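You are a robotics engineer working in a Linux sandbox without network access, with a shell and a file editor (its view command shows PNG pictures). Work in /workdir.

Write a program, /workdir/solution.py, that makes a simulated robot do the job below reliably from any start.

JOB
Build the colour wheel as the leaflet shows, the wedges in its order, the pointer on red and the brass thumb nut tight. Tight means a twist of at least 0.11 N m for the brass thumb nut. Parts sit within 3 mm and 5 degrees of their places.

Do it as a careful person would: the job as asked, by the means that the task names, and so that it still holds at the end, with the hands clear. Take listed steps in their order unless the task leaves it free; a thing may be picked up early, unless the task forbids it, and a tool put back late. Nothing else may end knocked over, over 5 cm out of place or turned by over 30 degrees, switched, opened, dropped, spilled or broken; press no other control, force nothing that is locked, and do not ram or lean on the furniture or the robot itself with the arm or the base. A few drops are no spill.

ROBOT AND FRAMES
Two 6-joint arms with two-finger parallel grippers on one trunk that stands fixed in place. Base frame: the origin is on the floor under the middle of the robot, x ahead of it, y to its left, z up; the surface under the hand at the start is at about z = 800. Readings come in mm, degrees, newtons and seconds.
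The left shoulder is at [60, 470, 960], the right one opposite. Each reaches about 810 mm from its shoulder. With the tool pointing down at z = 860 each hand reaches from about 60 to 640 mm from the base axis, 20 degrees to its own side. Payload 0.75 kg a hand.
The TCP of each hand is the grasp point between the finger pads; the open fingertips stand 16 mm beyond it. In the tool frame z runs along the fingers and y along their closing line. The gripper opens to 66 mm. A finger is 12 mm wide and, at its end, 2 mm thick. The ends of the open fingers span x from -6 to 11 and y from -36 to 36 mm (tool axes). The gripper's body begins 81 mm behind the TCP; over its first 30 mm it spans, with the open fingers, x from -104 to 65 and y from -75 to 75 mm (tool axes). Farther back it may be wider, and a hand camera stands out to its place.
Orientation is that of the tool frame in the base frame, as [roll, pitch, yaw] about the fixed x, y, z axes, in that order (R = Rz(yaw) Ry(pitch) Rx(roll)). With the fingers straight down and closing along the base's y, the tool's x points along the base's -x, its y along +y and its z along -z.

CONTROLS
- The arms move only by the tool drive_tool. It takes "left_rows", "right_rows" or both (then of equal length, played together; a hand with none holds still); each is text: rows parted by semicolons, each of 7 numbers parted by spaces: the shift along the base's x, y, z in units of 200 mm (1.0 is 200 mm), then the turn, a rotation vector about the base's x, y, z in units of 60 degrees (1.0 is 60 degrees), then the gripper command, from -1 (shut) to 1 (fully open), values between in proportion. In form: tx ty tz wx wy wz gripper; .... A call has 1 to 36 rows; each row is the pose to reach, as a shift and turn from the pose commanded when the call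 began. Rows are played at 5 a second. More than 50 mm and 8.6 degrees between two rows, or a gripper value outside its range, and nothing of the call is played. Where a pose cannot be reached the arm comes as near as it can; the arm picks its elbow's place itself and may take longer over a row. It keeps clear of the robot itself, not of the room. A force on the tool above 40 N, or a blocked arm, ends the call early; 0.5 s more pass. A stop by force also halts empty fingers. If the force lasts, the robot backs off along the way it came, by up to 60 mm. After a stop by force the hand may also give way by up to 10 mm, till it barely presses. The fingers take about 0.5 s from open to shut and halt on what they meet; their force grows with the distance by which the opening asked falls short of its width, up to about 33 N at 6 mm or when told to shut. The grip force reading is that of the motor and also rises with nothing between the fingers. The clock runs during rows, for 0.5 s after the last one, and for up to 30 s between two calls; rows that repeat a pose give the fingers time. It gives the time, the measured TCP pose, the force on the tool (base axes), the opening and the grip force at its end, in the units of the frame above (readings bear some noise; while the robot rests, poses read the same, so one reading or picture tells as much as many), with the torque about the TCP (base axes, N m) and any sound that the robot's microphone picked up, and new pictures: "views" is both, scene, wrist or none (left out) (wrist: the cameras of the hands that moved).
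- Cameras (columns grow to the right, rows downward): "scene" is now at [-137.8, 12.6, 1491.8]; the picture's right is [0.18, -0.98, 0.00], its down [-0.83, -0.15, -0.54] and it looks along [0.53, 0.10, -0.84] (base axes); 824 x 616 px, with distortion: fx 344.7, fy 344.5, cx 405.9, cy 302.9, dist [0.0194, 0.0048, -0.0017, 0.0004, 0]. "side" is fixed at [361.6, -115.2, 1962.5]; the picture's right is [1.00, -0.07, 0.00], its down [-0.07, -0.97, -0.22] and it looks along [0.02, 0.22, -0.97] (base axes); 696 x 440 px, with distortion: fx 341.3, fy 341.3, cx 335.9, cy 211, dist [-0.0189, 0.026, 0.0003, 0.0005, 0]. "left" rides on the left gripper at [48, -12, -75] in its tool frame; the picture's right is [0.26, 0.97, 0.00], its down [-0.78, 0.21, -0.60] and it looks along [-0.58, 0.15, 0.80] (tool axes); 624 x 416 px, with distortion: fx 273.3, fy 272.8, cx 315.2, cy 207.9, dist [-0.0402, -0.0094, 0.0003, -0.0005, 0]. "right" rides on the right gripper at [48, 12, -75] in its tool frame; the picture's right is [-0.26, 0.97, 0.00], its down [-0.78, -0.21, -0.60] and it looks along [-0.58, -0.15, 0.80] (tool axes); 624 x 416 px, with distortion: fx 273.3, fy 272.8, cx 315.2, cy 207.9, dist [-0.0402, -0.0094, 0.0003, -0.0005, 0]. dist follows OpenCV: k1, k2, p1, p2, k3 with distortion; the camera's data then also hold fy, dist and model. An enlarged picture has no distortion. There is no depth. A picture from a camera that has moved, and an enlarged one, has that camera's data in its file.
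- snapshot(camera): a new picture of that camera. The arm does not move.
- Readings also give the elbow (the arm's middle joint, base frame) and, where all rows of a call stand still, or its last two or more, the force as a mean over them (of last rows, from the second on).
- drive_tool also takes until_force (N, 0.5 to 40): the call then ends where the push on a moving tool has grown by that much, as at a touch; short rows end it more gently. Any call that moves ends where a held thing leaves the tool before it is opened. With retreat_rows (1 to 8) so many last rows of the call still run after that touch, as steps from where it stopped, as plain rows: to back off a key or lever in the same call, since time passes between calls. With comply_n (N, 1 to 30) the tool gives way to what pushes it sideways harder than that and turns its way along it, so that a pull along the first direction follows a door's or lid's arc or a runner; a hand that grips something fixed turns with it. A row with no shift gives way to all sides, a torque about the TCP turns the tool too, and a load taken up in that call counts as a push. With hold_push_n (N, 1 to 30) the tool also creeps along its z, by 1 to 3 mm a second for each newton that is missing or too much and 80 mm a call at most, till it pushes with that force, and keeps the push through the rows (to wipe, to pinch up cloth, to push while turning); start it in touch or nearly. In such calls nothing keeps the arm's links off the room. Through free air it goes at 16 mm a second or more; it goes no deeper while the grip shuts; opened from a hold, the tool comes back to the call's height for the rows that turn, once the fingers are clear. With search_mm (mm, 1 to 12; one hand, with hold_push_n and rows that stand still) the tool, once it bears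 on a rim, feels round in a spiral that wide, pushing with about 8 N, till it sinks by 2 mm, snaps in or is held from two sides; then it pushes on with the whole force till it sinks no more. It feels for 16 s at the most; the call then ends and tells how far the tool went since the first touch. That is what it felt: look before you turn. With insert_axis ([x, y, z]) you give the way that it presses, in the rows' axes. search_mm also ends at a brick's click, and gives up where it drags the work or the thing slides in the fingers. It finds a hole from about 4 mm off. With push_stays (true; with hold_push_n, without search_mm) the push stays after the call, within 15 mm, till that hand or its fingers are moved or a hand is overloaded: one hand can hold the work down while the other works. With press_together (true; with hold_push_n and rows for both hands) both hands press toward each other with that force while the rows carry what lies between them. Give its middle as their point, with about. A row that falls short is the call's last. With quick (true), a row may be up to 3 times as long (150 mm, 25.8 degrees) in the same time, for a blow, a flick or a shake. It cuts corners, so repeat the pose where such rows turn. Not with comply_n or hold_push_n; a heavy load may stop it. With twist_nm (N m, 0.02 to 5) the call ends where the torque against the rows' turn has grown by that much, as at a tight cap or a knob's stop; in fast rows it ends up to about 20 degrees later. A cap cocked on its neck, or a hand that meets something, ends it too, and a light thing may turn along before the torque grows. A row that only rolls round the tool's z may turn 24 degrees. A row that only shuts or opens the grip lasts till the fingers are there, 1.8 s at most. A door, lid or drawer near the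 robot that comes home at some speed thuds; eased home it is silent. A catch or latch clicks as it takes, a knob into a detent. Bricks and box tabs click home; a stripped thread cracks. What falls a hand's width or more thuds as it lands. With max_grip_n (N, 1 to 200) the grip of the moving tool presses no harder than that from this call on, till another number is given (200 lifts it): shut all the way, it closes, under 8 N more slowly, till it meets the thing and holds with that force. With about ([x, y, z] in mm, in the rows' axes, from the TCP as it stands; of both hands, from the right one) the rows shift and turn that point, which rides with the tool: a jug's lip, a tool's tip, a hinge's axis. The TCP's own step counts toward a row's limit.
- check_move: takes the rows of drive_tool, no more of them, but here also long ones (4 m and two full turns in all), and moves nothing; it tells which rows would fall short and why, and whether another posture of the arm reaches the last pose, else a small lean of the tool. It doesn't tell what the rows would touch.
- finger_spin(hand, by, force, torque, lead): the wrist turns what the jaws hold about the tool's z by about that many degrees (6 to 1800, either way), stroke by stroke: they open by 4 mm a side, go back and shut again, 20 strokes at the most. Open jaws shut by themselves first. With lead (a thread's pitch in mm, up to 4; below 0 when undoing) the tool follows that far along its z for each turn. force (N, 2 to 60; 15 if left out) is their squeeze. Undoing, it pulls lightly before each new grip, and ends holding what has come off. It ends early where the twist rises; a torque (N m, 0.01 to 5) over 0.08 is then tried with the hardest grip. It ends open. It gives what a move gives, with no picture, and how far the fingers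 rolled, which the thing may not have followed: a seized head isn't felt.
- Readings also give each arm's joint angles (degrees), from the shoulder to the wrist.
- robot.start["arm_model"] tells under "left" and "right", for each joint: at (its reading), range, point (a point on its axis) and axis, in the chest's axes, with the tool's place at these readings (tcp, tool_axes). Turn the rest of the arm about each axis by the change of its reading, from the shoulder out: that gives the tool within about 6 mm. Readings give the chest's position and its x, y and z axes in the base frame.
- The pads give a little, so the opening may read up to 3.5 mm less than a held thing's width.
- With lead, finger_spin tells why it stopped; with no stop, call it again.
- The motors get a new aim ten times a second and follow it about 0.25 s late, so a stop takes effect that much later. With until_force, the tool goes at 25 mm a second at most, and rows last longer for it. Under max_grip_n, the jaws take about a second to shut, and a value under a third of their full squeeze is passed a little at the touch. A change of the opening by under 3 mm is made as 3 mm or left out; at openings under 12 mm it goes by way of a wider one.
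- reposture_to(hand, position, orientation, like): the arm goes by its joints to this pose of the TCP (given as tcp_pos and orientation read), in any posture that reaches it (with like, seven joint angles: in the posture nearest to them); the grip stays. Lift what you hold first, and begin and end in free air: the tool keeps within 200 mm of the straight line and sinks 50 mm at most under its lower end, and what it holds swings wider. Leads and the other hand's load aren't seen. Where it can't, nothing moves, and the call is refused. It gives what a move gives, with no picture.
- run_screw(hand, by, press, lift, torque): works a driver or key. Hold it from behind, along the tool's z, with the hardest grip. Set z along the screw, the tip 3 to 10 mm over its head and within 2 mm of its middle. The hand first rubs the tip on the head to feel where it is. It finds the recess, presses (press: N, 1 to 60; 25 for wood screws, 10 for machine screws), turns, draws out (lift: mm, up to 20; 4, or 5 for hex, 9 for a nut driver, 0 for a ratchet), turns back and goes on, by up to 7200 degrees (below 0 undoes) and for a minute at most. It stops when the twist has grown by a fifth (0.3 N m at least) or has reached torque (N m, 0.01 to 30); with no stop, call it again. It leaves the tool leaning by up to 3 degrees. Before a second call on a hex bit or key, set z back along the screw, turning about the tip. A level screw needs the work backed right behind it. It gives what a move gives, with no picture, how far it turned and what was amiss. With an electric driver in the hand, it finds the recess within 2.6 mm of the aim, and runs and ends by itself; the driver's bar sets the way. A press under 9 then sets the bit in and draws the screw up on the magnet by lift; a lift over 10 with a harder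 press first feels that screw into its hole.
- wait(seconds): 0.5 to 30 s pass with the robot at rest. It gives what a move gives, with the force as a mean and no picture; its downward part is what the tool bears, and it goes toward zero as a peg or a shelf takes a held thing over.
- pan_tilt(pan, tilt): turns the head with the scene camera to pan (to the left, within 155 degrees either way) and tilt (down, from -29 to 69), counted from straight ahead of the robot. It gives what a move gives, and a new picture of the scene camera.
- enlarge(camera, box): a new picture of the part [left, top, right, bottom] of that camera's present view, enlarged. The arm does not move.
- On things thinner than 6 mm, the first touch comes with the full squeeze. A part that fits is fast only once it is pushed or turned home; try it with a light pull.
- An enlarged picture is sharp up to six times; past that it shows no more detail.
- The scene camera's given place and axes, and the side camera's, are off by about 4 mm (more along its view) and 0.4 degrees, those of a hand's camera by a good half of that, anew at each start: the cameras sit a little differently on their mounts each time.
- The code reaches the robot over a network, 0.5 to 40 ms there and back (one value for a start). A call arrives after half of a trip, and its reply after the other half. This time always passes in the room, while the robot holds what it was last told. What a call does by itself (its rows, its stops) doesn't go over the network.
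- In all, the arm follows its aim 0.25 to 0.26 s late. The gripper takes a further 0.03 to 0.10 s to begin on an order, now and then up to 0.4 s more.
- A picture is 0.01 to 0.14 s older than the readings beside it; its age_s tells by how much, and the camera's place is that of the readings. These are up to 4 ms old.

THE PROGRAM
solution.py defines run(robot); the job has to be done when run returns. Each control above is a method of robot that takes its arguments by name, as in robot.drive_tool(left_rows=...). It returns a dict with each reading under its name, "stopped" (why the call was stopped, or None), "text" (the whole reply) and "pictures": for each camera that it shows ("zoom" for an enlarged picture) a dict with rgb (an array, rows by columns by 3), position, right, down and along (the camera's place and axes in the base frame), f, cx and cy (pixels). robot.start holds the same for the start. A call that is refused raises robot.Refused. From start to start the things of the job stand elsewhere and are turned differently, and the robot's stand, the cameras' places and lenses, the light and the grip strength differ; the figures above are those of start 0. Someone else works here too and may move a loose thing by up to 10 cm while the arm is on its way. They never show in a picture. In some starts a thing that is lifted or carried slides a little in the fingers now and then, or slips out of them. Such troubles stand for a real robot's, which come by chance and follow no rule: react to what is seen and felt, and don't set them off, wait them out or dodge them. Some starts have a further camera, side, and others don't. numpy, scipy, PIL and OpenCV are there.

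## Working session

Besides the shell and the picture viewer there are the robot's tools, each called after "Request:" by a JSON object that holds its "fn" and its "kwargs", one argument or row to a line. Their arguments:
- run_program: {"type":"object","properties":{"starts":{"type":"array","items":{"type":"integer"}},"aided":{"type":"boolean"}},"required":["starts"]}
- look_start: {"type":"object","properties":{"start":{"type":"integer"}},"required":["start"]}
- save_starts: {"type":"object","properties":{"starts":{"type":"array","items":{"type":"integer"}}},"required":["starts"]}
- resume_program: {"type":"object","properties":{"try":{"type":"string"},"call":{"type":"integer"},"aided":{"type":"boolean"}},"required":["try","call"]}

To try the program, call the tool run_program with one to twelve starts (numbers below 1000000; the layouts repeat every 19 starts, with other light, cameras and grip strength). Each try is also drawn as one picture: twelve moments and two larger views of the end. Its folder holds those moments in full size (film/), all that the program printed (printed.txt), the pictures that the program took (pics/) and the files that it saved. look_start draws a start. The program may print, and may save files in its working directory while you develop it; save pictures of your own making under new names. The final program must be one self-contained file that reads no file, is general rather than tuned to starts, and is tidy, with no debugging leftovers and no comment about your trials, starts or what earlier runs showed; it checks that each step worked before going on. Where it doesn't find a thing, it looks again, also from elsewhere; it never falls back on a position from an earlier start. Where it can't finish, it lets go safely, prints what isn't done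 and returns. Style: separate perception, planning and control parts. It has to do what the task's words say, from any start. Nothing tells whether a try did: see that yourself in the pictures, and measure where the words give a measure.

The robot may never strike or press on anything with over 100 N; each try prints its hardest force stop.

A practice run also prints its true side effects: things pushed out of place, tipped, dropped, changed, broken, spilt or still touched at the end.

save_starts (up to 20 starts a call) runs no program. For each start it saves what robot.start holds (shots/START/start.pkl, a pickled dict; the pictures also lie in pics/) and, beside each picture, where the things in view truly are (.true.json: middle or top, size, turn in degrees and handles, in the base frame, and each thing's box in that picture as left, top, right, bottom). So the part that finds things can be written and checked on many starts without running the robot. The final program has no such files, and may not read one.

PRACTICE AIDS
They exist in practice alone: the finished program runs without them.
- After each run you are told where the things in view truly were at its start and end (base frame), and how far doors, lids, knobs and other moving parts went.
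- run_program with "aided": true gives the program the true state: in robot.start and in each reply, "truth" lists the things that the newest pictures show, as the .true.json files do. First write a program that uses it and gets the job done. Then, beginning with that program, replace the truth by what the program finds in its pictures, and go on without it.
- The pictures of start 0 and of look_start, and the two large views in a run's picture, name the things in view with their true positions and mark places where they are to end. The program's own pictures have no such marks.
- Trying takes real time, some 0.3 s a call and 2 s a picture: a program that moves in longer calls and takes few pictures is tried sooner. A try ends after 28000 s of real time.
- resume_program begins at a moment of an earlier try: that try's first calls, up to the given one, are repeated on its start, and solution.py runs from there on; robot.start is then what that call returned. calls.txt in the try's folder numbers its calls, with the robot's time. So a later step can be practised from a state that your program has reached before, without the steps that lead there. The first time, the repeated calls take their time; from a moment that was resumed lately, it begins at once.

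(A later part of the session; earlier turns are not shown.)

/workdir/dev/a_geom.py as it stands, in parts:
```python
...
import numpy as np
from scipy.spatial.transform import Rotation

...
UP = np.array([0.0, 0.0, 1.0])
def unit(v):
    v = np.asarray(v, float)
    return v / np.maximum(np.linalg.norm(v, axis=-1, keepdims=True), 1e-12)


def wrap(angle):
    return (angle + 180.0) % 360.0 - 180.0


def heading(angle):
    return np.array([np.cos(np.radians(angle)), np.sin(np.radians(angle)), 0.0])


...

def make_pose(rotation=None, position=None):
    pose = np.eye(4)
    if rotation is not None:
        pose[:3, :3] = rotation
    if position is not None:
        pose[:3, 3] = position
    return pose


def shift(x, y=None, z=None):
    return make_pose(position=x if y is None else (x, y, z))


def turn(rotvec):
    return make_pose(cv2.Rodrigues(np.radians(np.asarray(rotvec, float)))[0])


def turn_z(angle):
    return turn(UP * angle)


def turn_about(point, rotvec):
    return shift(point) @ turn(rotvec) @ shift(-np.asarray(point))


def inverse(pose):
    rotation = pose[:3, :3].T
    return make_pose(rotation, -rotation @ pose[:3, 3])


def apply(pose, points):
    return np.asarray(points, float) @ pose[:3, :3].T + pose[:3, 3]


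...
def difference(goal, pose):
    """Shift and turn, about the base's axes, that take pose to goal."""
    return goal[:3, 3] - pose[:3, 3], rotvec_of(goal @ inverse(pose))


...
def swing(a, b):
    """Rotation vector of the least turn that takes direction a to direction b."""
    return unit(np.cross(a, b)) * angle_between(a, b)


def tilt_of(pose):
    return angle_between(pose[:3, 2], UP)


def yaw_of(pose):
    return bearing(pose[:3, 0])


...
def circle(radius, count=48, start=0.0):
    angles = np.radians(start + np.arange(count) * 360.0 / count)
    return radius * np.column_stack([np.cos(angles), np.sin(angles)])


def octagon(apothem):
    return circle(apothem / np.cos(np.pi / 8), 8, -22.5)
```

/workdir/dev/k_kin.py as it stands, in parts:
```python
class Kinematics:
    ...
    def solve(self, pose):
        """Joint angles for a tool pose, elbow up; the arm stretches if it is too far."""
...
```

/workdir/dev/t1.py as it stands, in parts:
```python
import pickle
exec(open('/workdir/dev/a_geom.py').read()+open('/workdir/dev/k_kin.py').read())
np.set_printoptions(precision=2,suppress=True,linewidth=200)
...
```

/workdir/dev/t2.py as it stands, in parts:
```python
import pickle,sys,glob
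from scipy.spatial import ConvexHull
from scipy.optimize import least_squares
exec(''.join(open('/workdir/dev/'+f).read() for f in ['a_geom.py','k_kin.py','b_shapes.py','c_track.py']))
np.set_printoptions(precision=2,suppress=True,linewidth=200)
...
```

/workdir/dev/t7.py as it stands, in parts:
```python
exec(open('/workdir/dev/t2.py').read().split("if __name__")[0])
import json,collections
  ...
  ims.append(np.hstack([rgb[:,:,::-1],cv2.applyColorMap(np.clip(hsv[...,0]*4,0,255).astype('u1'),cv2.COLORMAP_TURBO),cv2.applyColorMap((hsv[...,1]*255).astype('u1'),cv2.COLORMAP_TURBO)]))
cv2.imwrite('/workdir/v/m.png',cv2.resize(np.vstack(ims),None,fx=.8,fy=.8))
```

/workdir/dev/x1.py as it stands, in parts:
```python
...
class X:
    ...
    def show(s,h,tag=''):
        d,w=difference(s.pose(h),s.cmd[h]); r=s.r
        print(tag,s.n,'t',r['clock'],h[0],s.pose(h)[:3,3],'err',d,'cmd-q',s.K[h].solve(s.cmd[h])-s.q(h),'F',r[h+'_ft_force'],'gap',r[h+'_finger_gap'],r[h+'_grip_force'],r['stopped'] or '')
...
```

Request:
{"fn": "run_program", "kwargs": {
  "starts": [7],
  "aided": true
}}

```text
start 7: the program ran to its end; ended at 89 s after 111 calls; force stops 0; side effects: none; picture: runs/006_start7/film.png
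truly, at the start (base frame, mm): colour wheel base middle [316.0, -80.0, 843.0], turned -90.0 degrees; red wedge middle [247.0, -321.0, 820.0], turned -16.0 degrees; orange wedge middle [266.0, 86.0, 820.0], turned -65.0 degrees; yellow wedge middle [445.0, 178.0, 821.0], turned -104.0 degrees; green wedge middle [271.0, -230.0, 820.0], turned 170.0 degrees; teal wedge middle [436.0, 76.0, 821.0], turned 166.0 degrees; blue wedge middle [277.0, -497.0, 817.0], turned -128.0 degrees; purple wedge middle [248.0, 172.0, 820.0], turned 2.0 degrees; pink wedge middle [366.0, -228.0, 820.0], turned 170.0 degrees; grey hub middle [411.0, 329.0, 821.0], turned 121.0 degrees; white pointer middle [357.0, -382.0, 814.0], turned -111.0 degrees; brass thumb nut middle [294.0, 335.0, 808.0], turned 112.0 degrees; colour wheel work board middle [316.0, -80.0, 804.0], turned -90.0 degrees
truly, at the end (base frame, mm): colour wheel base middle [325.0, -67.0, 843.0], turned -90.0 degrees; red wedge middle [247.0, -321.0, 820.0], turned -16.0 degrees; orange wedge middle [266.0, 86.0, 820.0], turned -65.0 degrees; yellow wedge middle [445.0, 178.0, 821.0], turned -104.0 degrees; green wedge middle [271.0, -230.0, 820.0], turned 170.0 degrees; teal wedge middle [436.0, 76.0, 821.0], turned 165.0 degrees; blue wedge middle [277.0, -497.0, 817.0], turned -128.0 degrees; purple wedge middle [248.0, 172.0, 820.0], turned 2.0 degrees; pink wedge middle [366.0, -228.0, 820.0], turned 170.0 degrees; grey hub middle [411.0, 329.0, 821.0], turned 121.0 degrees; white pointer middle [357.0, -382.0, 814.0], turned -111.0 degrees; brass thumb nut middle [294.0, 335.0, 808.0], turned 112.0 degrees; colour wheel work board middle [316.0, -80.0, 804.0], turned -90.0 degrees
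 4.6, 4.1, 3.9, 2.3, 2.2, 1.2, 1.0, 1.0]
joint 3 mm/step 0.34 [0.1, 0.0, 1.5, 1.6, 1.6, 1.7, 1.7, 2.6, 2.6, 2.7, 4.1, 4.1, 4.1, 4.1, 4.1, 5.7, 5.6, 5.6, 5.6, 5.5, 5.4, 3.5, 3.5, 3.5, 3.4, 3.1, 1.6, 1.6, 1.2, 1.2, -0.5, -0.5]
 99 t 75.6 r [ 298.4 -106.9  906.4] err [ -1.12  -1.83 -16.6 ] cmd-q [ 0.01 -2.25  0.09 -0.   -0.25 -0.08] F [7.5, 11.5, 0.1] gap 0.0 23.0 
 100 t 76.9 r [ 299.3 -106.1  873.1] err [-0.22 -1.03  0.1 ] cmd-q [ 0.   -0.    0.02  0.11 -0.32 -0.14] F [2.3, 2.4, 3.6] gap 0.0 22.7 
 101 t 78.0 r [ 302.9 -100.7  868.1] err [-2.12 -3.99 -4.9 ] cmd-q [ 0.01 -0.14 -0.82  0.11  0.16 -0.13] F [-7.1, -10.8, 1.1] gap 0.0 22.4 
   base [316.0, -80.0, 843.0] [-6.46, -10.31, -0.41]
 102 t 79.2 r [305.  -98.  867.7] err [-2.21 -4.63 -5.3 ] cmd-q [ 0.04 -0.13 -0.92  0.11  0.15 -0.09] F [-6.6, -10.0, -0.8] gap 0.0 22.1 
   base [316.0, -80.0, 843.0] [-7.29, -10.56, -0.27]
 103 t 80.3 r [307.  -94.5 867.5] err [-2.41 -4.47 -5.5 ] cmd-q [ 0.01 -0.08 -1.04  0.11  0.32 -0.12] F [-6.2, -10.8, 1.1] gap 0.0 22.9 
   base [316.0, -80.0, 843.0] [-6.82, -11.08, -0.32]
 104 t 81.5 r [309.6 -90.9 867.7] err [-2.01 -4.21 -5.3 ] cmd-q [ 0.04 -0.13 -0.91  0.11  0.24 -0.1 ] F [-7.6, -11.5, -0.5] gap 0.0 23.1 
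   base [316.0, -80.0, 843.0] [-6.49, -11.19, -0.82]
 105 t 82.7 r [310.3 -89.5 868.4] err [-3.5  -6.16 -4.6 ] cmd-q [ 0.01  0.12 -1.18  0.11 -0.14 -0.02] F [-10.2, -16.0, 3.4] gap 0.0 23.0 
   base [317.0, -79.0, 843.0] [-9.58, -15.89, 2.46]
 106 t 83.8 r [312.4 -86.  869.8] err [-3.6 -6.  -3.2] cmd-q [-0.01  0.23 -1.07  0.11 -0.36 -0.04] F [-11.4, -18.2, 5.0] gap 0.0 23.0 
   base [318.0, -76.0, 843.0] [-11.07, -17.71, 5.08]
 107 t 85.0 r [314.3 -83.3 870.4] err [-3.9  -6.64 -2.6 ] cmd-q [ 0.01  0.41 -1.25  0.11 -0.35 -0.03] F [-12.4, -19.5, 7.8] gap 0.0 22.4 
   base [320.0, -74.0, 843.0] [-11.5, -18.92, 6.64]
 108 t 86.1 r [316.2 -80.4 871.1] err [-4.19 -7.09 -1.9 ] cmd-q [ 0.    0.57 -1.38  0.11 -0.38 -0.03] F [-12.9, -19.2, 7.2] gap 0.0 22.6 
   base [322.0, -71.0, 843.0] [-12.93, -19.3, 7.62]
 109 t 87.3 r [318.8 -75.9 871.6] err [-3.79 -5.93 -1.4 ] cmd-q [-0.03  0.47 -1.11  0.11 -0.46 -0.06] F [-12.9, -21.0, 9.0] gap 0.0 22.6 
   base [325.0, -67.0, 843.0] [-13.22, -20.45, 8.25]
 110 t 88.2 r [ 297.3 -108.5  857. ] err [ -2.22  -3.43 -16.  ] cmd-q [-0.04 -2.12  0.02  0.11 -0.2  -0.08] F [7.3, 10.6, -1.5] gap 0.0 22.5 
 111 t 89.4 r [ 297.5 -107.3  952.5] err [ -2.02  -2.23 -20.5 ] cmd-q [-0.11 -2.11 -0.89  0.1   0.3  -0.11] F [0.2, -0.6, -5.8] gap 0.0 22.8
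```

```bash
cd /workdir; grep joint runs/006_start7/printed.txt
```

```text
joint 0 mm/step 0.33 [0.8, 0.8, 1.0, 2.1, 2.2, 2.2, 3.0, 3.2, 3.5, 3.6, 3.9, 4.2, 4.5, 4.6, 5.7, 5.7, 5.8, 5.8, 5.8, 5.7, 5.7, 5.7, 5.7, 4.9, 4.9, 4.8, 4.8, 3.9, 2.2, 1.9, 1.9, 1.9]
joint 4 mm/step 0.35 [0.1, 0.1, 0.2, 0.3, 2.0, 2.0, 2.0, 2.1, 2.2, 3.5, 3.4, 3.5, 3.5, 3.7, 5.8, 5.8, 5.8, 6.3, 5.6, 5.4, 5.4, 5.0, 4.8, 4.8, 4.6, 4.1, 3.9, 2.3, 2.2, 1.2, 1.0, 1.0]
joint 3 mm/step 0.34 [0.1, 0.0, 1.5, 1.6, 1.6, 1.7, 1.7, 2.6, 2.6, 2.7, 4.1, 4.1, 4.1, 4.1, 4.1, 5.7, 5.6, 5.6, 5.6, 5.5, 5.4, 3.5, 3.5, 3.5, 3.4, 3.1, 1.6, 1.6, 1.2, 1.2, -0.5, -0.5]
```

```bash
cd /workdir/dev; cat > b_shapes.py <<'E'
# =============================================================================
# Solids
# =============================================================================

SHARP, SMOOTH, HOLE, RIM, OUTLINE, CREASE = range(6)


class Hull:
    """A convex solid, kept as its corners and its face planes."""

    def __init__(self, corners):
        self.corners = np.asarray(corners, float)
        planes = ConvexHull(self.corners).equations
        self.planes = planes[np.unique(planes.round(4), axis=0, return_index=True)[1]]

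    def distance(self, points):
        """About how far outside the solid the points lie (below zero inside)."""
        return (points @ self.planes[:, :3].T + self.planes[:, 3]).max(axis=-1)

    def hides(self, eye, points, grow):
        """Which points the solid, grown by so much, covers from the eye."""
        start = self.planes[:, :3] @ eye + self.planes[:, 3] - grow
        slope = (points - eye) @ self.planes[:, :3].T
        cross = -start / np.where(np.abs(slope) < 1e-9, 1e-9, slope)
        enter = np.where(slope <= -1e-9, cross, 0.0).max(axis=1)
        leave = np.where(slope > -1e-9, cross, 1.0).min(axis=1)
        return np.maximum(enter, 0) < np.minimum(leave, 1)


def raised(outline, z):
    return np.column_stack([outline, np.full(len(outline), z)])


def prism_hull(outline, low, high):
    return Hull(np.vstack([raised(outline, low), raised(outline, high)]))


def edge_rows(a, b, first, second, kind, spacing):
    """Samples along an edge: point, tangent, the two faces' normals and the kind."""
    length = np.linalg.norm(b - a)
    margin = 1.5 if length > 8 else 0.0
    count = max(1, round((length - 2 * margin) / spacing))
    steps = margin + (np.arange(count) + 0.5) * (length - 2 * margin) / count
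    return [np.r_[a + step * unit(b - a), unit(b - a), first, second, kind] for step in steps]


def prism_rows(outline, low, high, spacing, hole=0.0):
    """Edge samples of an anticlockwise outline drawn out along z."""
    starts = raised(outline, 0.0)
    ends = np.roll(starts, -1, axis=0)
    normals = np.cross(unit(ends - starts), UP)
    rows = []
    for z, lid in ((low, -UP), (high, UP)):
        for a, b, normal in zip(starts, ends, normals):
            rows += edge_rows(a + z * UP, b + z * UP, lid, normal, SHARP, spacing)
        if hole:
            rows += [np.r_[hole * d + z * UP, np.cross(UP, d), lid, -d, HOLE]
                     for d in raised(circle(1.0, 16), 0.0)]
    for corner, before, after in zip(starts, np.roll(normals, 1, axis=0), normals):
        if np.cross(before, after)[2] > 0:
            rows += edge_rows(corner + low * UP, corner + high * UP, before, after,
                              SHARP if before @ after < 0.8 else SMOOTH, spacing)
    return rows


class Edges:
    """The edge samples that an eye can see, in the solid's frame."""

    def __init__(self, points, tangents, outward, kinds):
        self.points, self.tangents, self.outward, self.kinds = points, tangents, outward, kinds

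    def only(self, keep):
        return Edges(self.points[keep], self.tangents[keep], self.outward[keep], self.kinds[keep])

    def moved(self, pose):
        return Edges(apply(pose, self.points), self.tangents @ pose[:3, :3].T,
                     self.outward @ pose[:3, :3].T, self.kinds)


class Solid:
    """A rigid thing: samples of its edges, and the convex pieces that it is made of."""

    def __init__(self, rows, hulls, bevel=0.0):
        rows = np.array(rows)
        self.points, self.tangents, self.first, self.second = np.split(rows[:, :12], 4, axis=1)
        self.kinds = rows[:, 12].astype(int)
        self.hulls, self.bevel = hulls, bevel
        self.corners = np.vstack([hull.corners for hull in hulls])
        self.radius = np.linalg.norm(self.corners, axis=1).max()

    def edges(self, eye):
        sight = unit(eye - self.points)
        first, second = (np.sum(sight * normal, axis=1) for normal in (self.first, self.second))
        outline = (self.kinds <= SMOOTH) & ((first > 0) != (second > 0))
        crease = (self.kinds == SHARP) & (np.minimum(first, second) > 0.12)
        hole = (self.kinds == HOLE) & (first > 0.3)
        rim = (self.kinds == RIM) & ((second < 0) | (second > 0.3))
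        outward = self.first + self.second
        graze = unit(np.cross(self.tangents, sight))
        graze *= np.sign(np.sum(graze * outward, axis=1))[:, None]
        corner = outward / (1 + np.sum(self.first * self.second, axis=1))[:, None]
        rounding = np.where(outline[:, None], graze, unit(outward)) - corner
        points = self.points + self.bevel * rounding * (outline | crease)[:, None]
        kinds = np.where(outline, OUTLINE, np.where(crease, CREASE, self.kinds))
        edges = Edges(points, self.tangents, np.where(outline[:, None], graze, self.second), kinds)
        edges = edges.only(outline | crease | hole | rim)
        if len(self.hulls) > 1 or rim.any():
            edges = edges.only(~self.hides(eye, edges.points, -self.bevel - 0.3))
        return edges

    def hides(self, eye, points, grow):
        return np.any([hull.hides(eye, points, grow) for hull in self.hulls], axis=0)

    def distance(self, points):
        return np.min([hull.distance(points) for hull in self.hulls], axis=0)

    def lowest(self, pose):
        return apply(pose, self.corners)[:, 2].min()

    def highest(self, pose):
        return apply(pose, self.corners)[:, 2].max()


# =============================================================================
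# The kit, and what the leaflet shows
# =============================================================================

TABLE_Z = 800.0
BOARD_SIZE = np.array([224.0, 800.0, 9.0])
BOARD_Z = TABLE_Z + BOARD_SIZE[2]
PLATE = 15.0
WALL = 6.0
POST_TOP = 53.0
TRAY_APOTHEM = 96.0
POCKET_IN, POCKET_OUT = 42.9, 91.35
WEDGE_LENGTH, WEDGE_NARROW, WEDGE_HEIGHT = 47.0, 15.5, 22.0
HUB_RADIUS, HUB_HEIGHT = 25.0, 28.0
POINTER_HEIGHT = 10.0
NUT_RADIUS, NUT_HEAD, NUT_COLLAR = 14.0, 10.0, 6.0
WEDGE_ORDER = ("red", "orange", "yellow", "green", "teal", "blue", "purple", "pink")


def tray_solid():
    """The wheel's base: origin on the post's axis at the pockets' floor, x toward red."""
    spoke = 1.35 / np.cos(np.pi / 8)
    pocket = [(x, side * (x * np.tan(np.pi / 8) - spoke)) for x, side in
              ((POCKET_IN, -1), (POCKET_OUT, -1), (POCKET_OUT, 1), (POCKET_IN, 1))]
    loops = [apply(turn_z(45 * i), raised(pocket, WALL)) for i in range(8)]
    loops += [raised(octagon(39.3), WALL), raised(octagon(TRAY_APOTHEM)[::-1], WALL)]
    rows = [row for loop in loops for a, b in zip(loop, np.roll(loop, -1, axis=0))
            for row in edge_rows(a, b, UP, np.cross(UP, unit(b - a)), RIM, 4.0)]
    return Solid(rows, [prism_hull(octagon(TRAY_APOTHEM), -PLATE, WALL),
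                        prism_hull(octagon(6.0), 0.0, POST_TOP)])


def wedge_solid():
    """Origin in the middle, x toward the wide end."""
    x, half = WEDGE_LENGTH / 2, WEDGE_HEIGHT / 2
    wide = WEDGE_NARROW + WEDGE_LENGTH * np.tan(np.pi / 8)
    outline = [(-x, -WEDGE_NARROW), (x, -wide), (x, wide), (-x, WEDGE_NARROW)]
    return Solid(prism_rows(outline, -half, half, 3.0), [prism_hull(outline, -half, half)], 0.8)


def hub_solid():
    half = HUB_HEIGHT / 2
    return Solid(prism_rows(circle(HUB_RADIUS), -half, half, 3.0),
                 [prism_hull(circle(HUB_RADIUS, 24), -half, half)], 0.6)


def pointer_solid():
    """Origin in the middle of the hole, x toward the tip."""
    half = POINTER_HEIGHT / 2
    arc = np.array([15.0 * heading(angle)[:2] for angle in np.linspace(36.87, 143.13, 10)])
    tail, tip = [(-34, 9), (-34, -9)], [(66, -1.5), (66, 1.5)]
    pieces = [circle(15.0, 16), tail + [(0, -9), (0, 9)], tip + [(12, 9), (12, -9)]]
    return Solid(prism_rows([*tip, *arc, *tail, *-arc], -half, half, 3.0, hole=6.5),
                 [prism_hull(piece, -half, half) for piece in pieces])


def nut_solid():
    """Origin in the middle of the knurled head, the collar below it."""
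    half = NUT_HEAD / 2
    head = prism_rows(circle(NUT_RADIUS, 36), -half, half, 2.0, hole=4.3)
    collar = prism_rows(circle(8.0, 24), -half - NUT_COLLAR, -half, 2.0, hole=4.3)
    rows = ([row for row in head if row[12] != HOLE or row[2] > 0]
            + [row for row in collar if row[2] < -half])
    return Solid(rows, [prism_hull(circle(NUT_RADIUS, 24), -half, half),
                        prism_hull(circle(8.0, 16), -half - NUT_COLLAR, -half)], 1.0)


def board_solid():
    x, y, z = BOARD_SIZE / 2
    outline = [(-x, -y), (x, -y), (x, y), (-x, y)]
    return Solid(prism_rows(outline, -z, z, 8.0), [prism_hull(outline, -z, z)])


TRAY, WEDGE, HUB, POINTER, NUT, BOARD = (
    tray_solid(), wedge_solid(), hub_solid(), pointer_solid(), nut_solid(), board_solid())


class Part:
    """A piece of the kit: its shape, its place on the tray, and where it was last seen."""

    def __init__(self, name, solid, seat):
        self.name, self.solid, self.seat = name, solid, seat
        self.round = solid in (HUB, NUT)
        self.pose = None
        self.on_tray = None


def kit():
    """The parts in the leaflet's order: red at the far side, then clockwise, then the stack."""
    ring = shift((POCKET_IN + POCKET_OUT) / 2, 0, WEDGE_HEIGHT / 2)
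    nut_z = HUB_HEIGHT + POINTER_HEIGHT + NUT_COLLAR + NUT_HEAD / 2
    return [Part(name, WEDGE, turn_z(-45 * i) @ ring) for i, name in enumerate(WEDGE_ORDER)] + [
        Part("hub", HUB, shift(0, 0, HUB_HEIGHT / 2)),
        Part("pointer", POINTER, shift(0, 0, HUB_HEIGHT + POINTER_HEIGHT / 2)),
        Part("nut", NUT, shift(0, 0, nut_z))]


# =============================================================================
# The gripper
# =============================================================================

FULL_GAP = 66.0
TIP_Z = 16.1
PAD_X = 3.6
FINGER_TIP = np.array([(-1.3, 0, TIP_Z), (8.6, 0, TIP_Z), (8.6, 1.5, TIP_Z), (-1.3, 1.5, TIP_Z)])
FINGER_WAIST = np.array([(-9.2, 0, -20), (19.0, 0, -20), (15.8, 16.8, -20), (-6.0, 16.8, -20)])
FINGER_ROOT = np.array([(-17, 0, -56), (29.5, 0, -56), (29.5, 34, -56), (-17, 34, -56)])
KNUCKLE = np.array([(x, y, z) for x in (-17, 31) for y in (0, 36) for z in (-42, -81)], float)


def finger_points(points, side, gap):
    return (points + [0, gap / 2, 0]) * [1, side, 1]


def finger_solid():
    """The finger on the +y side, in the tool's frame, with the gripper shut."""
    rows = (edge_rows(FINGER_TIP[0], FINGER_WAIST[0], UP, UP, SHARP, 2.0)
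            + edge_rows(FINGER_TIP[0], FINGER_TIP[1], UP, UP, SHARP, 1.0)
            + edge_rows(FINGER_TIP[2], FINGER_WAIST[2], UP, UP, SHARP, 2.0))
    return Solid(rows, [Hull(np.vstack([FINGER_TIP, FINGER_WAIST])),
                        Hull(np.vstack([FINGER_WAIST, FINGER_ROOT])), Hull(KNUCKLE)])


FINGER = finger_solid()


def finger_poses(tool, gap):
    """Frames of the two fingers; the second is the mirror image of the first."""
    return [tool @ np.diag([1.0, side, 1.0, 1.0]) @ shift(0, gap / 2, 0) for side in (1, -1)]


E
cat > c_track.py <<'E'
# =============================================================================
# Perception: pictures, colours, and fitting solids to them
# =============================================================================

HUES = {"red": (-8, 10), "orange": (16, 33), "yellow": (44, 64), "green": (85, 125),
        "teal": (155, 190), "blue": (212, 232), "purple": (255, 295), "pink": (-42, -14),
        "nut": (34, 50)}


def ramp(value, zero, one):
    return np.clip((value - zero) / (one - zero), 0.0, 1.0)


def likeness(image, name):
    """From 0 to 1, how well each pixel's colour suits the named part."""
    hue, saturation, value = cv2.split(cv2.cvtColor(image / 255.0, cv2.COLOR_RGB2HSV))
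    if name == "hub":
        return ramp(saturation, 0.38, 0.22) * ramp(value, 0.10, 0.25)
    if name == "pointer":
        return ramp(saturation, 0.40, 0.22) * ramp(value, 0.15, 0.60)
    low, high = HUES[name]
    off = np.abs(wrap(hue - (low + high) / 2)) - (high - low) / 2
    suits = ramp(off, 7.0, 0.0) * ramp(value, 0.04, 0.10)
    if name == "orange":
        excess = image[..., 0] - image[..., 1]
        return suits * np.maximum(ramp(excess, 42, 66), ramp(excess / (image[..., 0] + 8), .33, .45))
    if name == "nut":
        return suits * np.maximum(ramp(saturation, 0.50, 0.72), 0.6 * ramp(value, 0.9, 1.0))
    return suits * ramp(saturation, *((0.28, 0.50) if name == "yellow" else (0.12, 0.26)))


class View:
    """A picture with its camera."""

    def __init__(self, picture):
        self.image = cv2.GaussianBlur(picture["rgb"].astype(np.float32), (0, 0), 0.7)
        self.height, self.width = self.image.shape[:2]
        red, green, blue = cv2.split(np.log(self.image + 25.0))
        self.tones = cv2.merge([(red + green + blue) / 3, 1.8 * (red - green), 1.3 * (blue - green)])
        axes = np.column_stack([picture["right"], picture["down"], picture["along"]])
        self.pose = make_pose(Rotation.from_matrix(axes).as_matrix(), picture["position"])
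        self.focal = np.array([picture["f"], picture.get("fy", picture["f"])], float)
        self.centre = np.array([picture["cx"], picture["cy"]], float)
        self.dist = np.array(picture.get("dist", np.zeros(5)), float)
        self.covers = []
        self._likeness, self._steps = {}, {}

    @property
    def eye(self):
        return self.pose[:3, 3]

    def project(self, points):
        points = (np.atleast_2d(points) - self.eye) @ self.pose[:3, :3]
        xy = points[:, :2] / np.maximum(points[:, 2:], 1.0)
        if self.dist.any():
            k1, k2, p1, p2, k3 = self.dist
            x, y = xy.T
            r2 = np.minimum(x * x + y * y, 2.8)
            xy = (xy * (1 + r2 * (k1 + r2 * (k2 + r2 * k3)))[:, None]
                  + np.column_stack([2 * p1 * x * y + p2 * (r2 + 2 * x * x),
                                     2 * p2 * x * y + p1 * (r2 + 2 * y * y)]))
        return xy * self.focal + self.centre

    def rays(self, pixels):
        matrix = np.diag([*self.focal, 1.0])
        matrix[:2, 2] = self.centre
        xy = cv2.undistortPoints(np.array(pixels, float).reshape(-1, 1, 2), matrix, self.dist)[:, 0]
        return unit(raised(xy, 1.0) @ self.pose[:3, :3].T)

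    def on_level(self, pixels, z):
        """The points at height z that these pixels show."""
        rays = self.rays(pixels)
        return self.eye + rays * ((z - self.eye[2]) / np.minimum(rays[:, 2], -1e-3))[:, None]

    def scale(self, point):
        """Pixels to the millimetre at a point."""
        return self.focal[0] / max((point - self.eye) @ self.pose[:3, 2], 20.0)

    def inside(self, pixels, margin=3):
        return np.all((pixels >= margin) & (pixels < [self.width - margin, self.height - margin]),
                      axis=-1)

    def hidden(self, points, covers):
        hidden = np.zeros(len(points), bool)
        for solid, pose in self.covers + list(covers):
            local = inverse(pose)
            hidden |= solid.hides(apply(local, self.eye), apply(local, points),
                                  1.5 if solid is FINGER else 0.8)
        return hidden

    def likeness(self, name):
        if name not in self._likeness:
            self._likeness[name] = likeness(self.image, name).astype(np.float32)
        return self._likeness[name]

    def steps(self, slack):
        """For each of eight directions, how clearly an edge runs across it near each pixel."""
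        if slack not in self._steps:
            tones = cv2.GaussianBlur(self.tones, (0, 0), 0.8)
            dx, dy = (cv2.Sobel(tones, cv2.CV_32F, *order) / 8 for order in ((1, 0), (0, 1)))
            xx, xy, yy = ((a * b).sum(axis=2) for a, b in ((dx, dx), (dx, dy), (dy, dy)))
            kernel = cv2.getStructuringElement(cv2.MORPH_ELLIPSE, (2 * slack + 1,) * 2)
            self._steps[slack] = []
            for c, s in circle(1.0, 16)[:8]:
                along = np.maximum(c * c * xx + 2 * c * s * xy + s * s * yy, 0)
                step = np.sqrt(along) - 1.5 * np.sqrt(np.maximum(xx + yy - along, 0))
                step = np.maximum(step, 0).astype(np.float32)
                step = cv2.dilate(step / (step + 0.04), kernel)
                self._steps[slack].append(cv2.GaussianBlur(step, (0, 0), 0.5 * slack + 0.3))
        return self._steps[slack]


def sample(image, pixels):
    pixels = pixels.astype(np.float32)
    return cv2.remap(image, pixels[..., 0], pixels[..., 1], cv2.INTER_LINEAR,
                     borderMode=cv2.BORDER_REPLICATE)


class Model:
    """Solids that are fixed to each other, each with its colour's name and its pose."""

    def __init__(self, members, covers=()):
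        self.members, self.covers = members, list(covers)

    def visible(self, view, pose):
        """For each member: its name, its visible edges, their pixels and outward normals."""
        placed = [(solid, pose @ local) for _, solid, local in self.members]
        for i, (name, solid, _) in enumerate(self.members):
            edges = solid.edges(apply(inverse(placed[i][1]), view.eye)).moved(placed[i][1])
            others = [other for j, other in enumerate(placed) if j != i]
            edges = edges.only(view.inside(view.project(edges.points))
                               & ~view.hidden(edges.points, self.covers + others))
            if len(edges.points):
                pixels = view.project(edges.points)
                run = unit(view.project(edges.points + 0.1 * edges.tangents) - pixels)
                normals = np.column_stack([run[:, 1], -run[:, 0]])
                out = view.project(edges.points + 0.1 * edges.outward) - pixels
                normals *= np.where(np.sum(out * normals, axis=1) < 0, -1, 1)[:, None]
                yield name, edges, pixels, normals


def model_of(part, covers=()):
    return Model([(part.name, part.solid, np.eye(4))], covers)


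def slide_search(view, model, poses, window, slack):
    """Shift each pose in the picture to where edges and colour agree; best first."""
    steps, results = view.steps(slack), []
    size = 2 * window + 1
    for pose in poses:
        total, count = np.zeros((size, size), np.float32), 0
        for name, edges, pixels, normals in model.visible(view, pose):
            bins = np.round(np.arctan2(normals[:, 1], normals[:, 0]) / (np.pi / 8)).astype(int) % 8
            stride = max(1, len(pixels) // 80)
            for i in range(0, len(pixels), stride):
                patch = window_of(steps[bins[i]], pixels[i], size)
                if name and edges.kinds[i] == OUTLINE:
                    colour, depth = view.likeness(name), (slack + 2.5) * normals[i]
                    inner = window_of(colour, pixels[i] - depth, size)
                    outer = window_of(colour, pixels[i] + depth, size)
                    patch = 0.6 * patch + 0.5 * inner - 0.3 * outer
                total += stride * patch
                count += stride
        if count >= 12:
            row, column = np.unravel_index(total.argmax(), total.shape)
            middle = np.clip(view.project(pose[:3, 3])[0], 0, [view.width, view.height])
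            before, after = view.rays([middle, middle + [column - window, row - window]])
            moved = pose.copy()
            moved[:3, 3] += (after - before) * np.linalg.norm(pose[:3, 3] - view.eye)
            results.append((total.max() / (count + 10), moved))
    return sorted(results, key=lambda result: -result[0])


def window_of(image, pixel, size):
    return cv2.getRectSubPix(image, (size, size), (round(pixel[0]), round(pixel[1])))


def nearest_edges(view, name, kinds, pixels, normals, reach):
    """Along each normal, the offset of the most likely edge, and its strength."""
    offsets = np.arange(-np.ceil(reach) - 2.5, np.ceil(reach) + 2.6, 0.5)
    line = pixels[:, None] + offsets[None, :, None] * normals[:, None]
    tones = sample(view.tones, line)
    change = tones[:, 7:-3] - tones[:, 3:-7]
    change[..., 0] *= np.where(kinds == OUTLINE, 0.7, 1.5)[:, None]
    strength = np.linalg.norm(change, axis=2)
    darkening = (kinds == RIM) | (kinds == HOLE)
    if darkening.any():
        bright = sample(view.image, line).sum(axis=2)
        drop = (bright[:, 3:-7] - bright[:, 7:-3]) / (bright.max(axis=1, keepdims=True) + 60)
        strength[darkening] = 1.5 * np.maximum(drop[darkening], 0)
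    merit = strength / (strength + 0.25)
    if name:
        colour = sample(view.likeness(name), line)
        inner, outer = colour[:, :-10], colour[:, 10:]
        merit *= np.where((kinds == OUTLINE)[:, None], (0.35 + 0.65 * inner) * (1 - 0.6 * outer),
                          np.where((kinds == CREASE)[:, None],
                                   0.35 + 0.65 * np.minimum(inner, outer), 1.0))
    offsets = offsets[5:-5]
    peak = np.zeros(strength.shape, bool)
    peak[:, 1:-1] = (strength[:, 1:-1] >= strength[:, :-2]) & (strength[:, 1:-1] > strength[:, 2:])
    merit *= peak * np.exp(-0.5 * (offsets / reach) ** 2)
    best, rows = np.clip(merit.argmax(axis=1), 1, len(offsets) - 2), np.arange(len(pixels))
    before, at, after = (strength[rows, best + step] for step in (-1, 0, 1))
    fine = 0.25 * (before - after) / np.minimum(before - 2 * at + after, -1e-6)
    return offsets[best] + np.clip(fine, -0.3, 0.3), at * peak[rows, best]


class Fit:
    """A fitted pose, with the share of its visible edges that the picture bears out."""

    def __init__(self, pose, support=0.0, count=0, spread=None):
        self.pose, self.support, self.count = pose, support, count
        self.spread = np.full(6, np.inf) if spread is None else spread


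def refine(view, model, pose, reach, prior, sigma):
    """Pull the model's edges onto the picture's, held by a prior pose of that spread."""
    fit = Fit(pose)
    for reach in [max(reach * share, 2.0) for share in (1, 0.8, 0.6, 0.45, 0.3, 0.2)] + [2.0]:
        found = [(edges.points, pixels, normals,
                  *nearest_edges(view, name, edges.kinds, pixels, normals, reach))
                 for name, edges, pixels, normals in model.visible(view, pose)]
        if not found:
            return Fit(pose)
        points, pixels, normals, offsets, strength = map(np.concatenate, zip(*found))
        slope = np.column_stack([np.sum((view.project(points + 0.1 * axis) - pixels) * normals, 1)
                                 for axis in np.eye(3)]) / 0.1
        jacobian = np.hstack([slope, np.radians(np.cross(points - pose[:3, 3], slope))])
        trust = ramp(strength, 0.04, 0.16)
        pull, firmness = np.concatenate(difference(prior, pose)), 1.0 / np.square(sigma)
        step, tolerance = np.zeros(6), max(0.6, reach / 4)
        for _ in range(5):
            misfit = (offsets - jacobian @ step) / tolerance
            weights = trust / (1 + misfit ** 2) ** 2 / (2 * tolerance) ** 2
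            normal = jacobian.T @ (weights[:, None] * jacobian) + np.diag(firmness)
            step = np.linalg.solve(normal, jacobian.T @ (weights * offsets) + firmness * pull)
        pose = shift(step[:3]) @ turn_about(pose[:3, 3], step[3:]) @ pose
        agree = trust * ramp(np.abs(offsets - jacobian @ step), 1.6, 0.6)
        fit = Fit(pose, agree.mean(), int(agree.sum()), np.sqrt(np.diag(np.linalg.inv(normal))))
    return fit


def colour_share(view, part, pose):
    """How much of the part's outline has the part's colour just inside it, and not outside."""
    for name, edges, pixels, normals in model_of(part).visible(view, pose):
        outline = edges.kinds == OUTLINE
        if outline.any():
            depths = np.array([-2.0, -1.0, 1.5]) * max(view.scale(pose[:3, 3]), 2.0)
            line = pixels[outline, None] + depths[None, :, None] * normals[outline, None]
            deep, shallow, outer = sample(view.likeness(name), line).T
            return float(np.mean(np.maximum(deep, shallow) - 0.5 * outer))
    return 0.0


E
cat > d_find.py <<'E'
# =============================================================================
# Perception: finding the tray and the parts
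# =============================================================================

def attitudes(part, thorough):
    """Orientations in which a loose part may be lying."""
    if part.solid is NUT:
        rings = ((0, 1), (25, 6), (50, 10), (75, 14), (100, 14), (135, 8), (180, 1))
        return [turn(tilt * heading(a)) for tilt, count in rings
                for a in np.arange(count) * 360.0 / count]
    if part.solid is HUB:
        rings = ((0, 1), (20, 6), (45, 8), (90, 12)) if thorough else ((0, 1), (18, 6))
        return [turn(tilt * heading(a)) for tilt, count in rings
                for a in np.arange(count) * 360.0 / count]
    if part.solid is POINTER:
        tips = [turn([roll, 0, 0]) for roll in ((0, 28, -28, 90) if thorough else (0, 28, -28))]
        return [turn_z(yaw) @ tip for yaw in range(0, 360, 6) for tip in tips]
    tips = [np.eye(4)]
    if thorough:
        tips += [turn(25 * heading(a)) for a in range(0, 360, 90)]
        tips += [turn([0, 90, 0]), turn([0, -90, 0]), turn([90, 0, 0]) @ turn_z(-22.5)]
    return [turn_z(yaw) @ tip for yaw in range(0, 360, 10) for tip in tips]


def blobs(view, part, count):
    """Pixels around which there is a patch of the part's colour, of about its size."""
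    size = {NUT: 9.0, POINTER: 9.0, HUB: 15.0, WEDGE: 16.0}[part.solid]
    middle = view.on_level([view.width / 2, view.height / 2], BOARD_Z)[0]
    size = min(size * view.scale(middle), 40.0)
    colour = cv2.resize(view.likeness(part.name), None, fx=0.25, fy=0.25,
                        interpolation=cv2.INTER_AREA)
    score = (cv2.GaussianBlur(colour, (0, 0), size / 4)
             - 1.2 * cv2.GaussianBlur(colour, (0, 0), 2.5 * size / 4))
    peaks = (score == cv2.dilate(score, np.ones((2 * int(size / 4) + 3,) * 2))) & (score > 0.04)
    pixels = np.argwhere(peaks)[np.argsort(-score[peaks]), ::-1] * 4 + 1.5
    if not len(pixels):
        return []
    places = view.on_level(pixels, BOARD_Z + 10)
    within = (np.all((places[:, :2] > WORK_AREA[0]) & (places[:, :2] < WORK_AREA[1]), axis=1)
              & ~view.hidden(places, []))
    return list(pixels[within][:count])


def merit_of(view, part, fit):
    """One figure, from 0 to 1, for how surely the fit shows the part."""
    share = ramp(colour_share(view, part, fit.pose), 0.0, 0.55)
    return fit.support * share * ramp(fit.count, 8, 30)


def upright(part, pose):
    """The same solid, with its z turned up where its symmetry allows."""
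    if part.solid is not NUT and pose[2, 2] < 0:
        pose = pose @ turn([180, 0, 0])
    return turn(swing(UP, pose[:3, 2])) @ np.eye(4) + shift(pose[:3, 3]) - np.eye(4) \
        if part.round else pose


def best_fit(view, part, guesses, window, sigma, covers=(), keep=4):
    """Search around the guesses and refine the most promising; gives the merit and the fit."""
    model, best = model_of(part, covers), (0.0, Fit(guesses[0]))
    scale = view.scale(guesses[0][:3, 3])
    slack = int(np.clip(round(1.2 * scale), 1, 4))
    for _, pose in slide_search(view, model, guesses, int(window * scale) + 1, slack)[:keep]:
        fit = refine(view, model, pose, 3.0 * slack + 1, pose, sigma)
        merit = merit_of(view, part, fit)
        if merit > best[0]:
            best = merit, fit
    best[1].pose = upright(part, best[1].pose)
    return best


def lying(view, part, pixel, attitude, level):
    """The pose in that attitude which rests on the level and shows at the pixel."""
    return shift(view.on_level(pixel, level - part.solid.lowest(attitude))[0]) @ attitude


def detect(view, part, levels=(BOARD_Z,), thorough=False):
    """Look for a part anywhere in the picture."""
    best = (0.0, None)
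    for pixel in blobs(view, part, 8 if thorough else 4):
        guesses = [lying(view, part, pixel, attitude, level)
                   for attitude in attitudes(part, thorough) for level in levels]
        found = best_fit(view, part, guesses, 28 if part.solid is POINTER else 16,
                         [30, 30, 5, 12, 12, 12], keep=8 if thorough else 4)
        best = max(best, found, key=lambda result: result[0])
        if best[0] > 0.72:
            break
    return best


def detect_tray(view):
    """Find the tray by the pattern of its pale walls, as seen from straight above."""
    step, z = 2.0, BOARD_Z + PLATE + WALL
    xs, ys = (np.arange(low - 100, high + 100, step) for low, high in WORK_AREA.T)
    grid = np.stack(np.meshgrid(xs, ys, [z], indexing="ij"), axis=-1).reshape(-1, 3)
    pixels = view.project(grid).reshape(len(xs), len(ys), 2)
    above = sample(view.tones[..., 0], pixels)
    above = (above - cv2.GaussianBlur(above, (0, 0), 4)).clip(-0.3, 0.3) * view.inside(pixels)
    best = (-np.inf, None)
    for yaw in range(-21, 22, 3):
        pattern = np.zeros((105, 105), np.float32)
        for point in apply(turn_z(yaw), TRAY.points - 1.5 * TRAY.second) / step + 52:
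            pattern[int(round(point[0])), int(round(point[1]))] = 1
        pattern = cv2.GaussianBlur(pattern, (0, 0), 0.8) - cv2.GaussianBlur(pattern, (0, 0), 4)
        score = cv2.matchTemplate(above.astype(np.float32), pattern, cv2.TM_CCORR)
        i, j = np.unravel_index(score.argmax(), score.shape)
        if score.max() > best[0]:
            best = score.max(), shift(xs[i + 52], ys[j + 52], z - WALL) @ turn_z(yaw)
    return best[1]


E
python3 - <<'E'
import re
s=open('/workdir/dev/a_geom.py').read()
s=s.replace("from scipy.spatial.transform","from scipy.spatial import ConvexHull\nfrom scipy.spatial.transform")
open('/workdir/dev/a_geom.py','w').write(s)
s=open('/workdir/dev/b_shapes.py').read()
s=s.replace("BOARD_SIZE = np","WORK_AREA = np.array([[130.0, -720.0], [780.0, 720.0]])\nBOARD_SIZE = np",1)
open('/workdir/dev/b_shapes.py','w').write(s)
s=open('/workdir/dev/d_find.py').read()
s=s.replace('''    return turn(swing(UP, pose[:3, 2])) @ np.eye(4) + shift(pose[:3, 3]) - np.eye(4) \\
        if part.round else pose
''','''    return shift(pose[:3, 3]) @ turn(swing(UP, pose[:3, 2])) if part.round else pose
''')
open('/workdir/dev/d_find.py','w').write(s)
E
cat > lib.py <<'E'
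import pickle,sys,glob,time,os,json
exec(''.join(open('/workdir/dev/'+f).read() for f in ['a_geom.py','b_shapes.py','c_track.py','d_find.py','k_kin.py']))
np.set_printoptions(precision=2,suppress=True,linewidth=200)
def load(n):
    p=pickle.load(open(n+'.pkl','rb')); p['rgb']=cv2.imread(n+'.png')[:,:,::-1]; v=View(p); v.p=p; return v
def tname(part): return {'hub':'grey hub','pointer':'white pointer','nut':'brass thumb nut'}.get(part.name,part.name+' wedge')
def tcentre(part,T): return apply(T,{'pointer':[16,0,0],'nut':[0,0,-3]}.get(part.name,[0,0,0]))
def crop(v,model,T,size=300,rad=None,label=''):
    c=v.project(T[:3,3])[0]; r=(rad or model.members[0][1].radius*1.25)*v.scale(T[:3,3]); s=size/2/r
    A=np.array([[s,0,size/2-s*c[0]],[0,s,size/2-s*c[1]]]); im=cv2.warpAffine(np.ascontiguousarray(v.p['rgb'][:,:,::-1]),A,(size,size),flags=cv2.INTER_CUBIC)
    for n,e,px,nr in model.visible(v,T):
        for u in px: cv2.circle(im,tuple((A@[*u,1]).round().astype(int)),1,(0,255,0),-1)
    cv2.putText(im,label,(2,12),0,.45,(0,255,255),1); return im
def mont(ims,cols,out='/workdir/v/m.png'):
    ims=list(ims)
    while len(ims)%cols: ims.append(ims[0]*0)
    cv2.imwrite(out,np.vstack([np.hstack(ims[i:i+cols]) for i in range(0,len(ims),cols)]))
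E
cat > t8.py <<'E'
exec(open('/workdir/dev/lib.py').read())
ims=[]
for r in sorted(glob.glob('/workdir/runs/'+sys.argv[1]+'*')):
    sc=load(r+'/scene'); TR={t['name']:t for t in pickle.load(open(r+'/log.pkl','rb'))['start']['truth']+sc.p['truth']}; V=[load(r+'/svL'),load(r+'/svR')]
    T=detect_tray(sc); f=refine(sc,Model([(None,TRAY,np.eye(4))]),T,3,T,[9,9,3,1,1,5]); print(r[-8:],'tray',f.pose[:3,3]-TR['colour wheel base']['centre'],round(f.support,2)); out=[]
    t0=time.time()
    for part in kit():
        res=[detect(v,part)+(v,) for v in V]; res.sort(key=lambda a:-a[0]); m,f,v=res[0]; t=TR[tname(part)]
        if f is None: out.append(part.name+' NONE'); continue
        e=np.linalg.norm(tcentre(part,f.pose)-t['centre']); dy=0 if part.round else wrap(yaw_of(f.pose)-t['yaw']-(90 if part.name=='pointer' else 0))
        bad=e>16 or abs(dy)>6 or abs(tilt_of(f.pose)-t['tilt'])>8 or m<.55
        out.append(f"{'!!' if bad else ''}{part.name[:3]} {m:.2f}/{res[1][0]:.2f} e{e:.0f}"+(f" y{dy:.0f} t{tilt_of(f.pose):.0f}/{t['tilt']}" if bad else ''))
        if bad: ims.append(crop(v,model_of(part),f.pose,200,label=r[-3:]+part.name))
    print('   ',' | '.join(out),'%.0fs'%(time.time()-t0))
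if ims: mont(ims,8)
E
python3 t8.py 005
```

```text
_start19 tray [  1.42   4.88 -17.73] 0.75
    red 0.97/0.00 e8 | ora 0.98/0.00 e3 | yel 0.93/0.00 e3 | gre 1.00/1.00 e4 | tea 0.88/0.00 e6 | blu 0.82/0.58 e7 | pur 0.96/0.00 e6 | pin 0.99/0.06 e6 | hub 0.99/0.38 e4 | poi 0.92/0.53 e8 | !!nut 0.74/0.29 e14 y0 t42/51 5s
_start20 tray [  2.95  -5.1  -19.22] 0.69
    red 0.83/0.00 e7 | ora 0.91/0.91 e5 | yel 0.85/0.00 e6 | gre 0.90/0.00 e8 | tea 0.94/0.93 e5 | blu 0.93/0.54 e7 | pur 0.90/0.00 e6 | pin 0.94/0.00 e9 | hub 0.91/0.59 e5 | poi 0.88/0.52 e14 | !!nut 0.62/0.40 e22 y0 t47/37 5s
_start31 tray [  4.54  -7.05 -16.7 ] 0.79
    red 0.96/0.00 e14 | ora 0.90/0.00 e8 | yel 0.93/0.00 e8 | gre 0.95/0.00 e10 | tea 0.95/0.00 e11 | blu 0.97/0.54 e10 | pur 0.91/0.00 e9 | pin 0.97/0.00 e11 | hub 0.96/0.42 e10 | poi 0.89/0.54 e12 | nut 0.91/0.30 e12 6s
_start32 tray [ -0.71   2.31 -15.25] 0.86
    red 0.93/0.00 e4 | ora 0.94/0.21 e4 | yel 0.86/0.00 e7 | gre 1.00/0.00 e3 | tea 0.95/0.00 e5 | blu 0.99/0.55 e3 | pur 0.97/0.00 e5 | pin 1.00/0.57 e3 | hub 0.99/0.52 e9 | poi 0.97/0.43 e6 | nut 0.78/0.36 e8 5s
```

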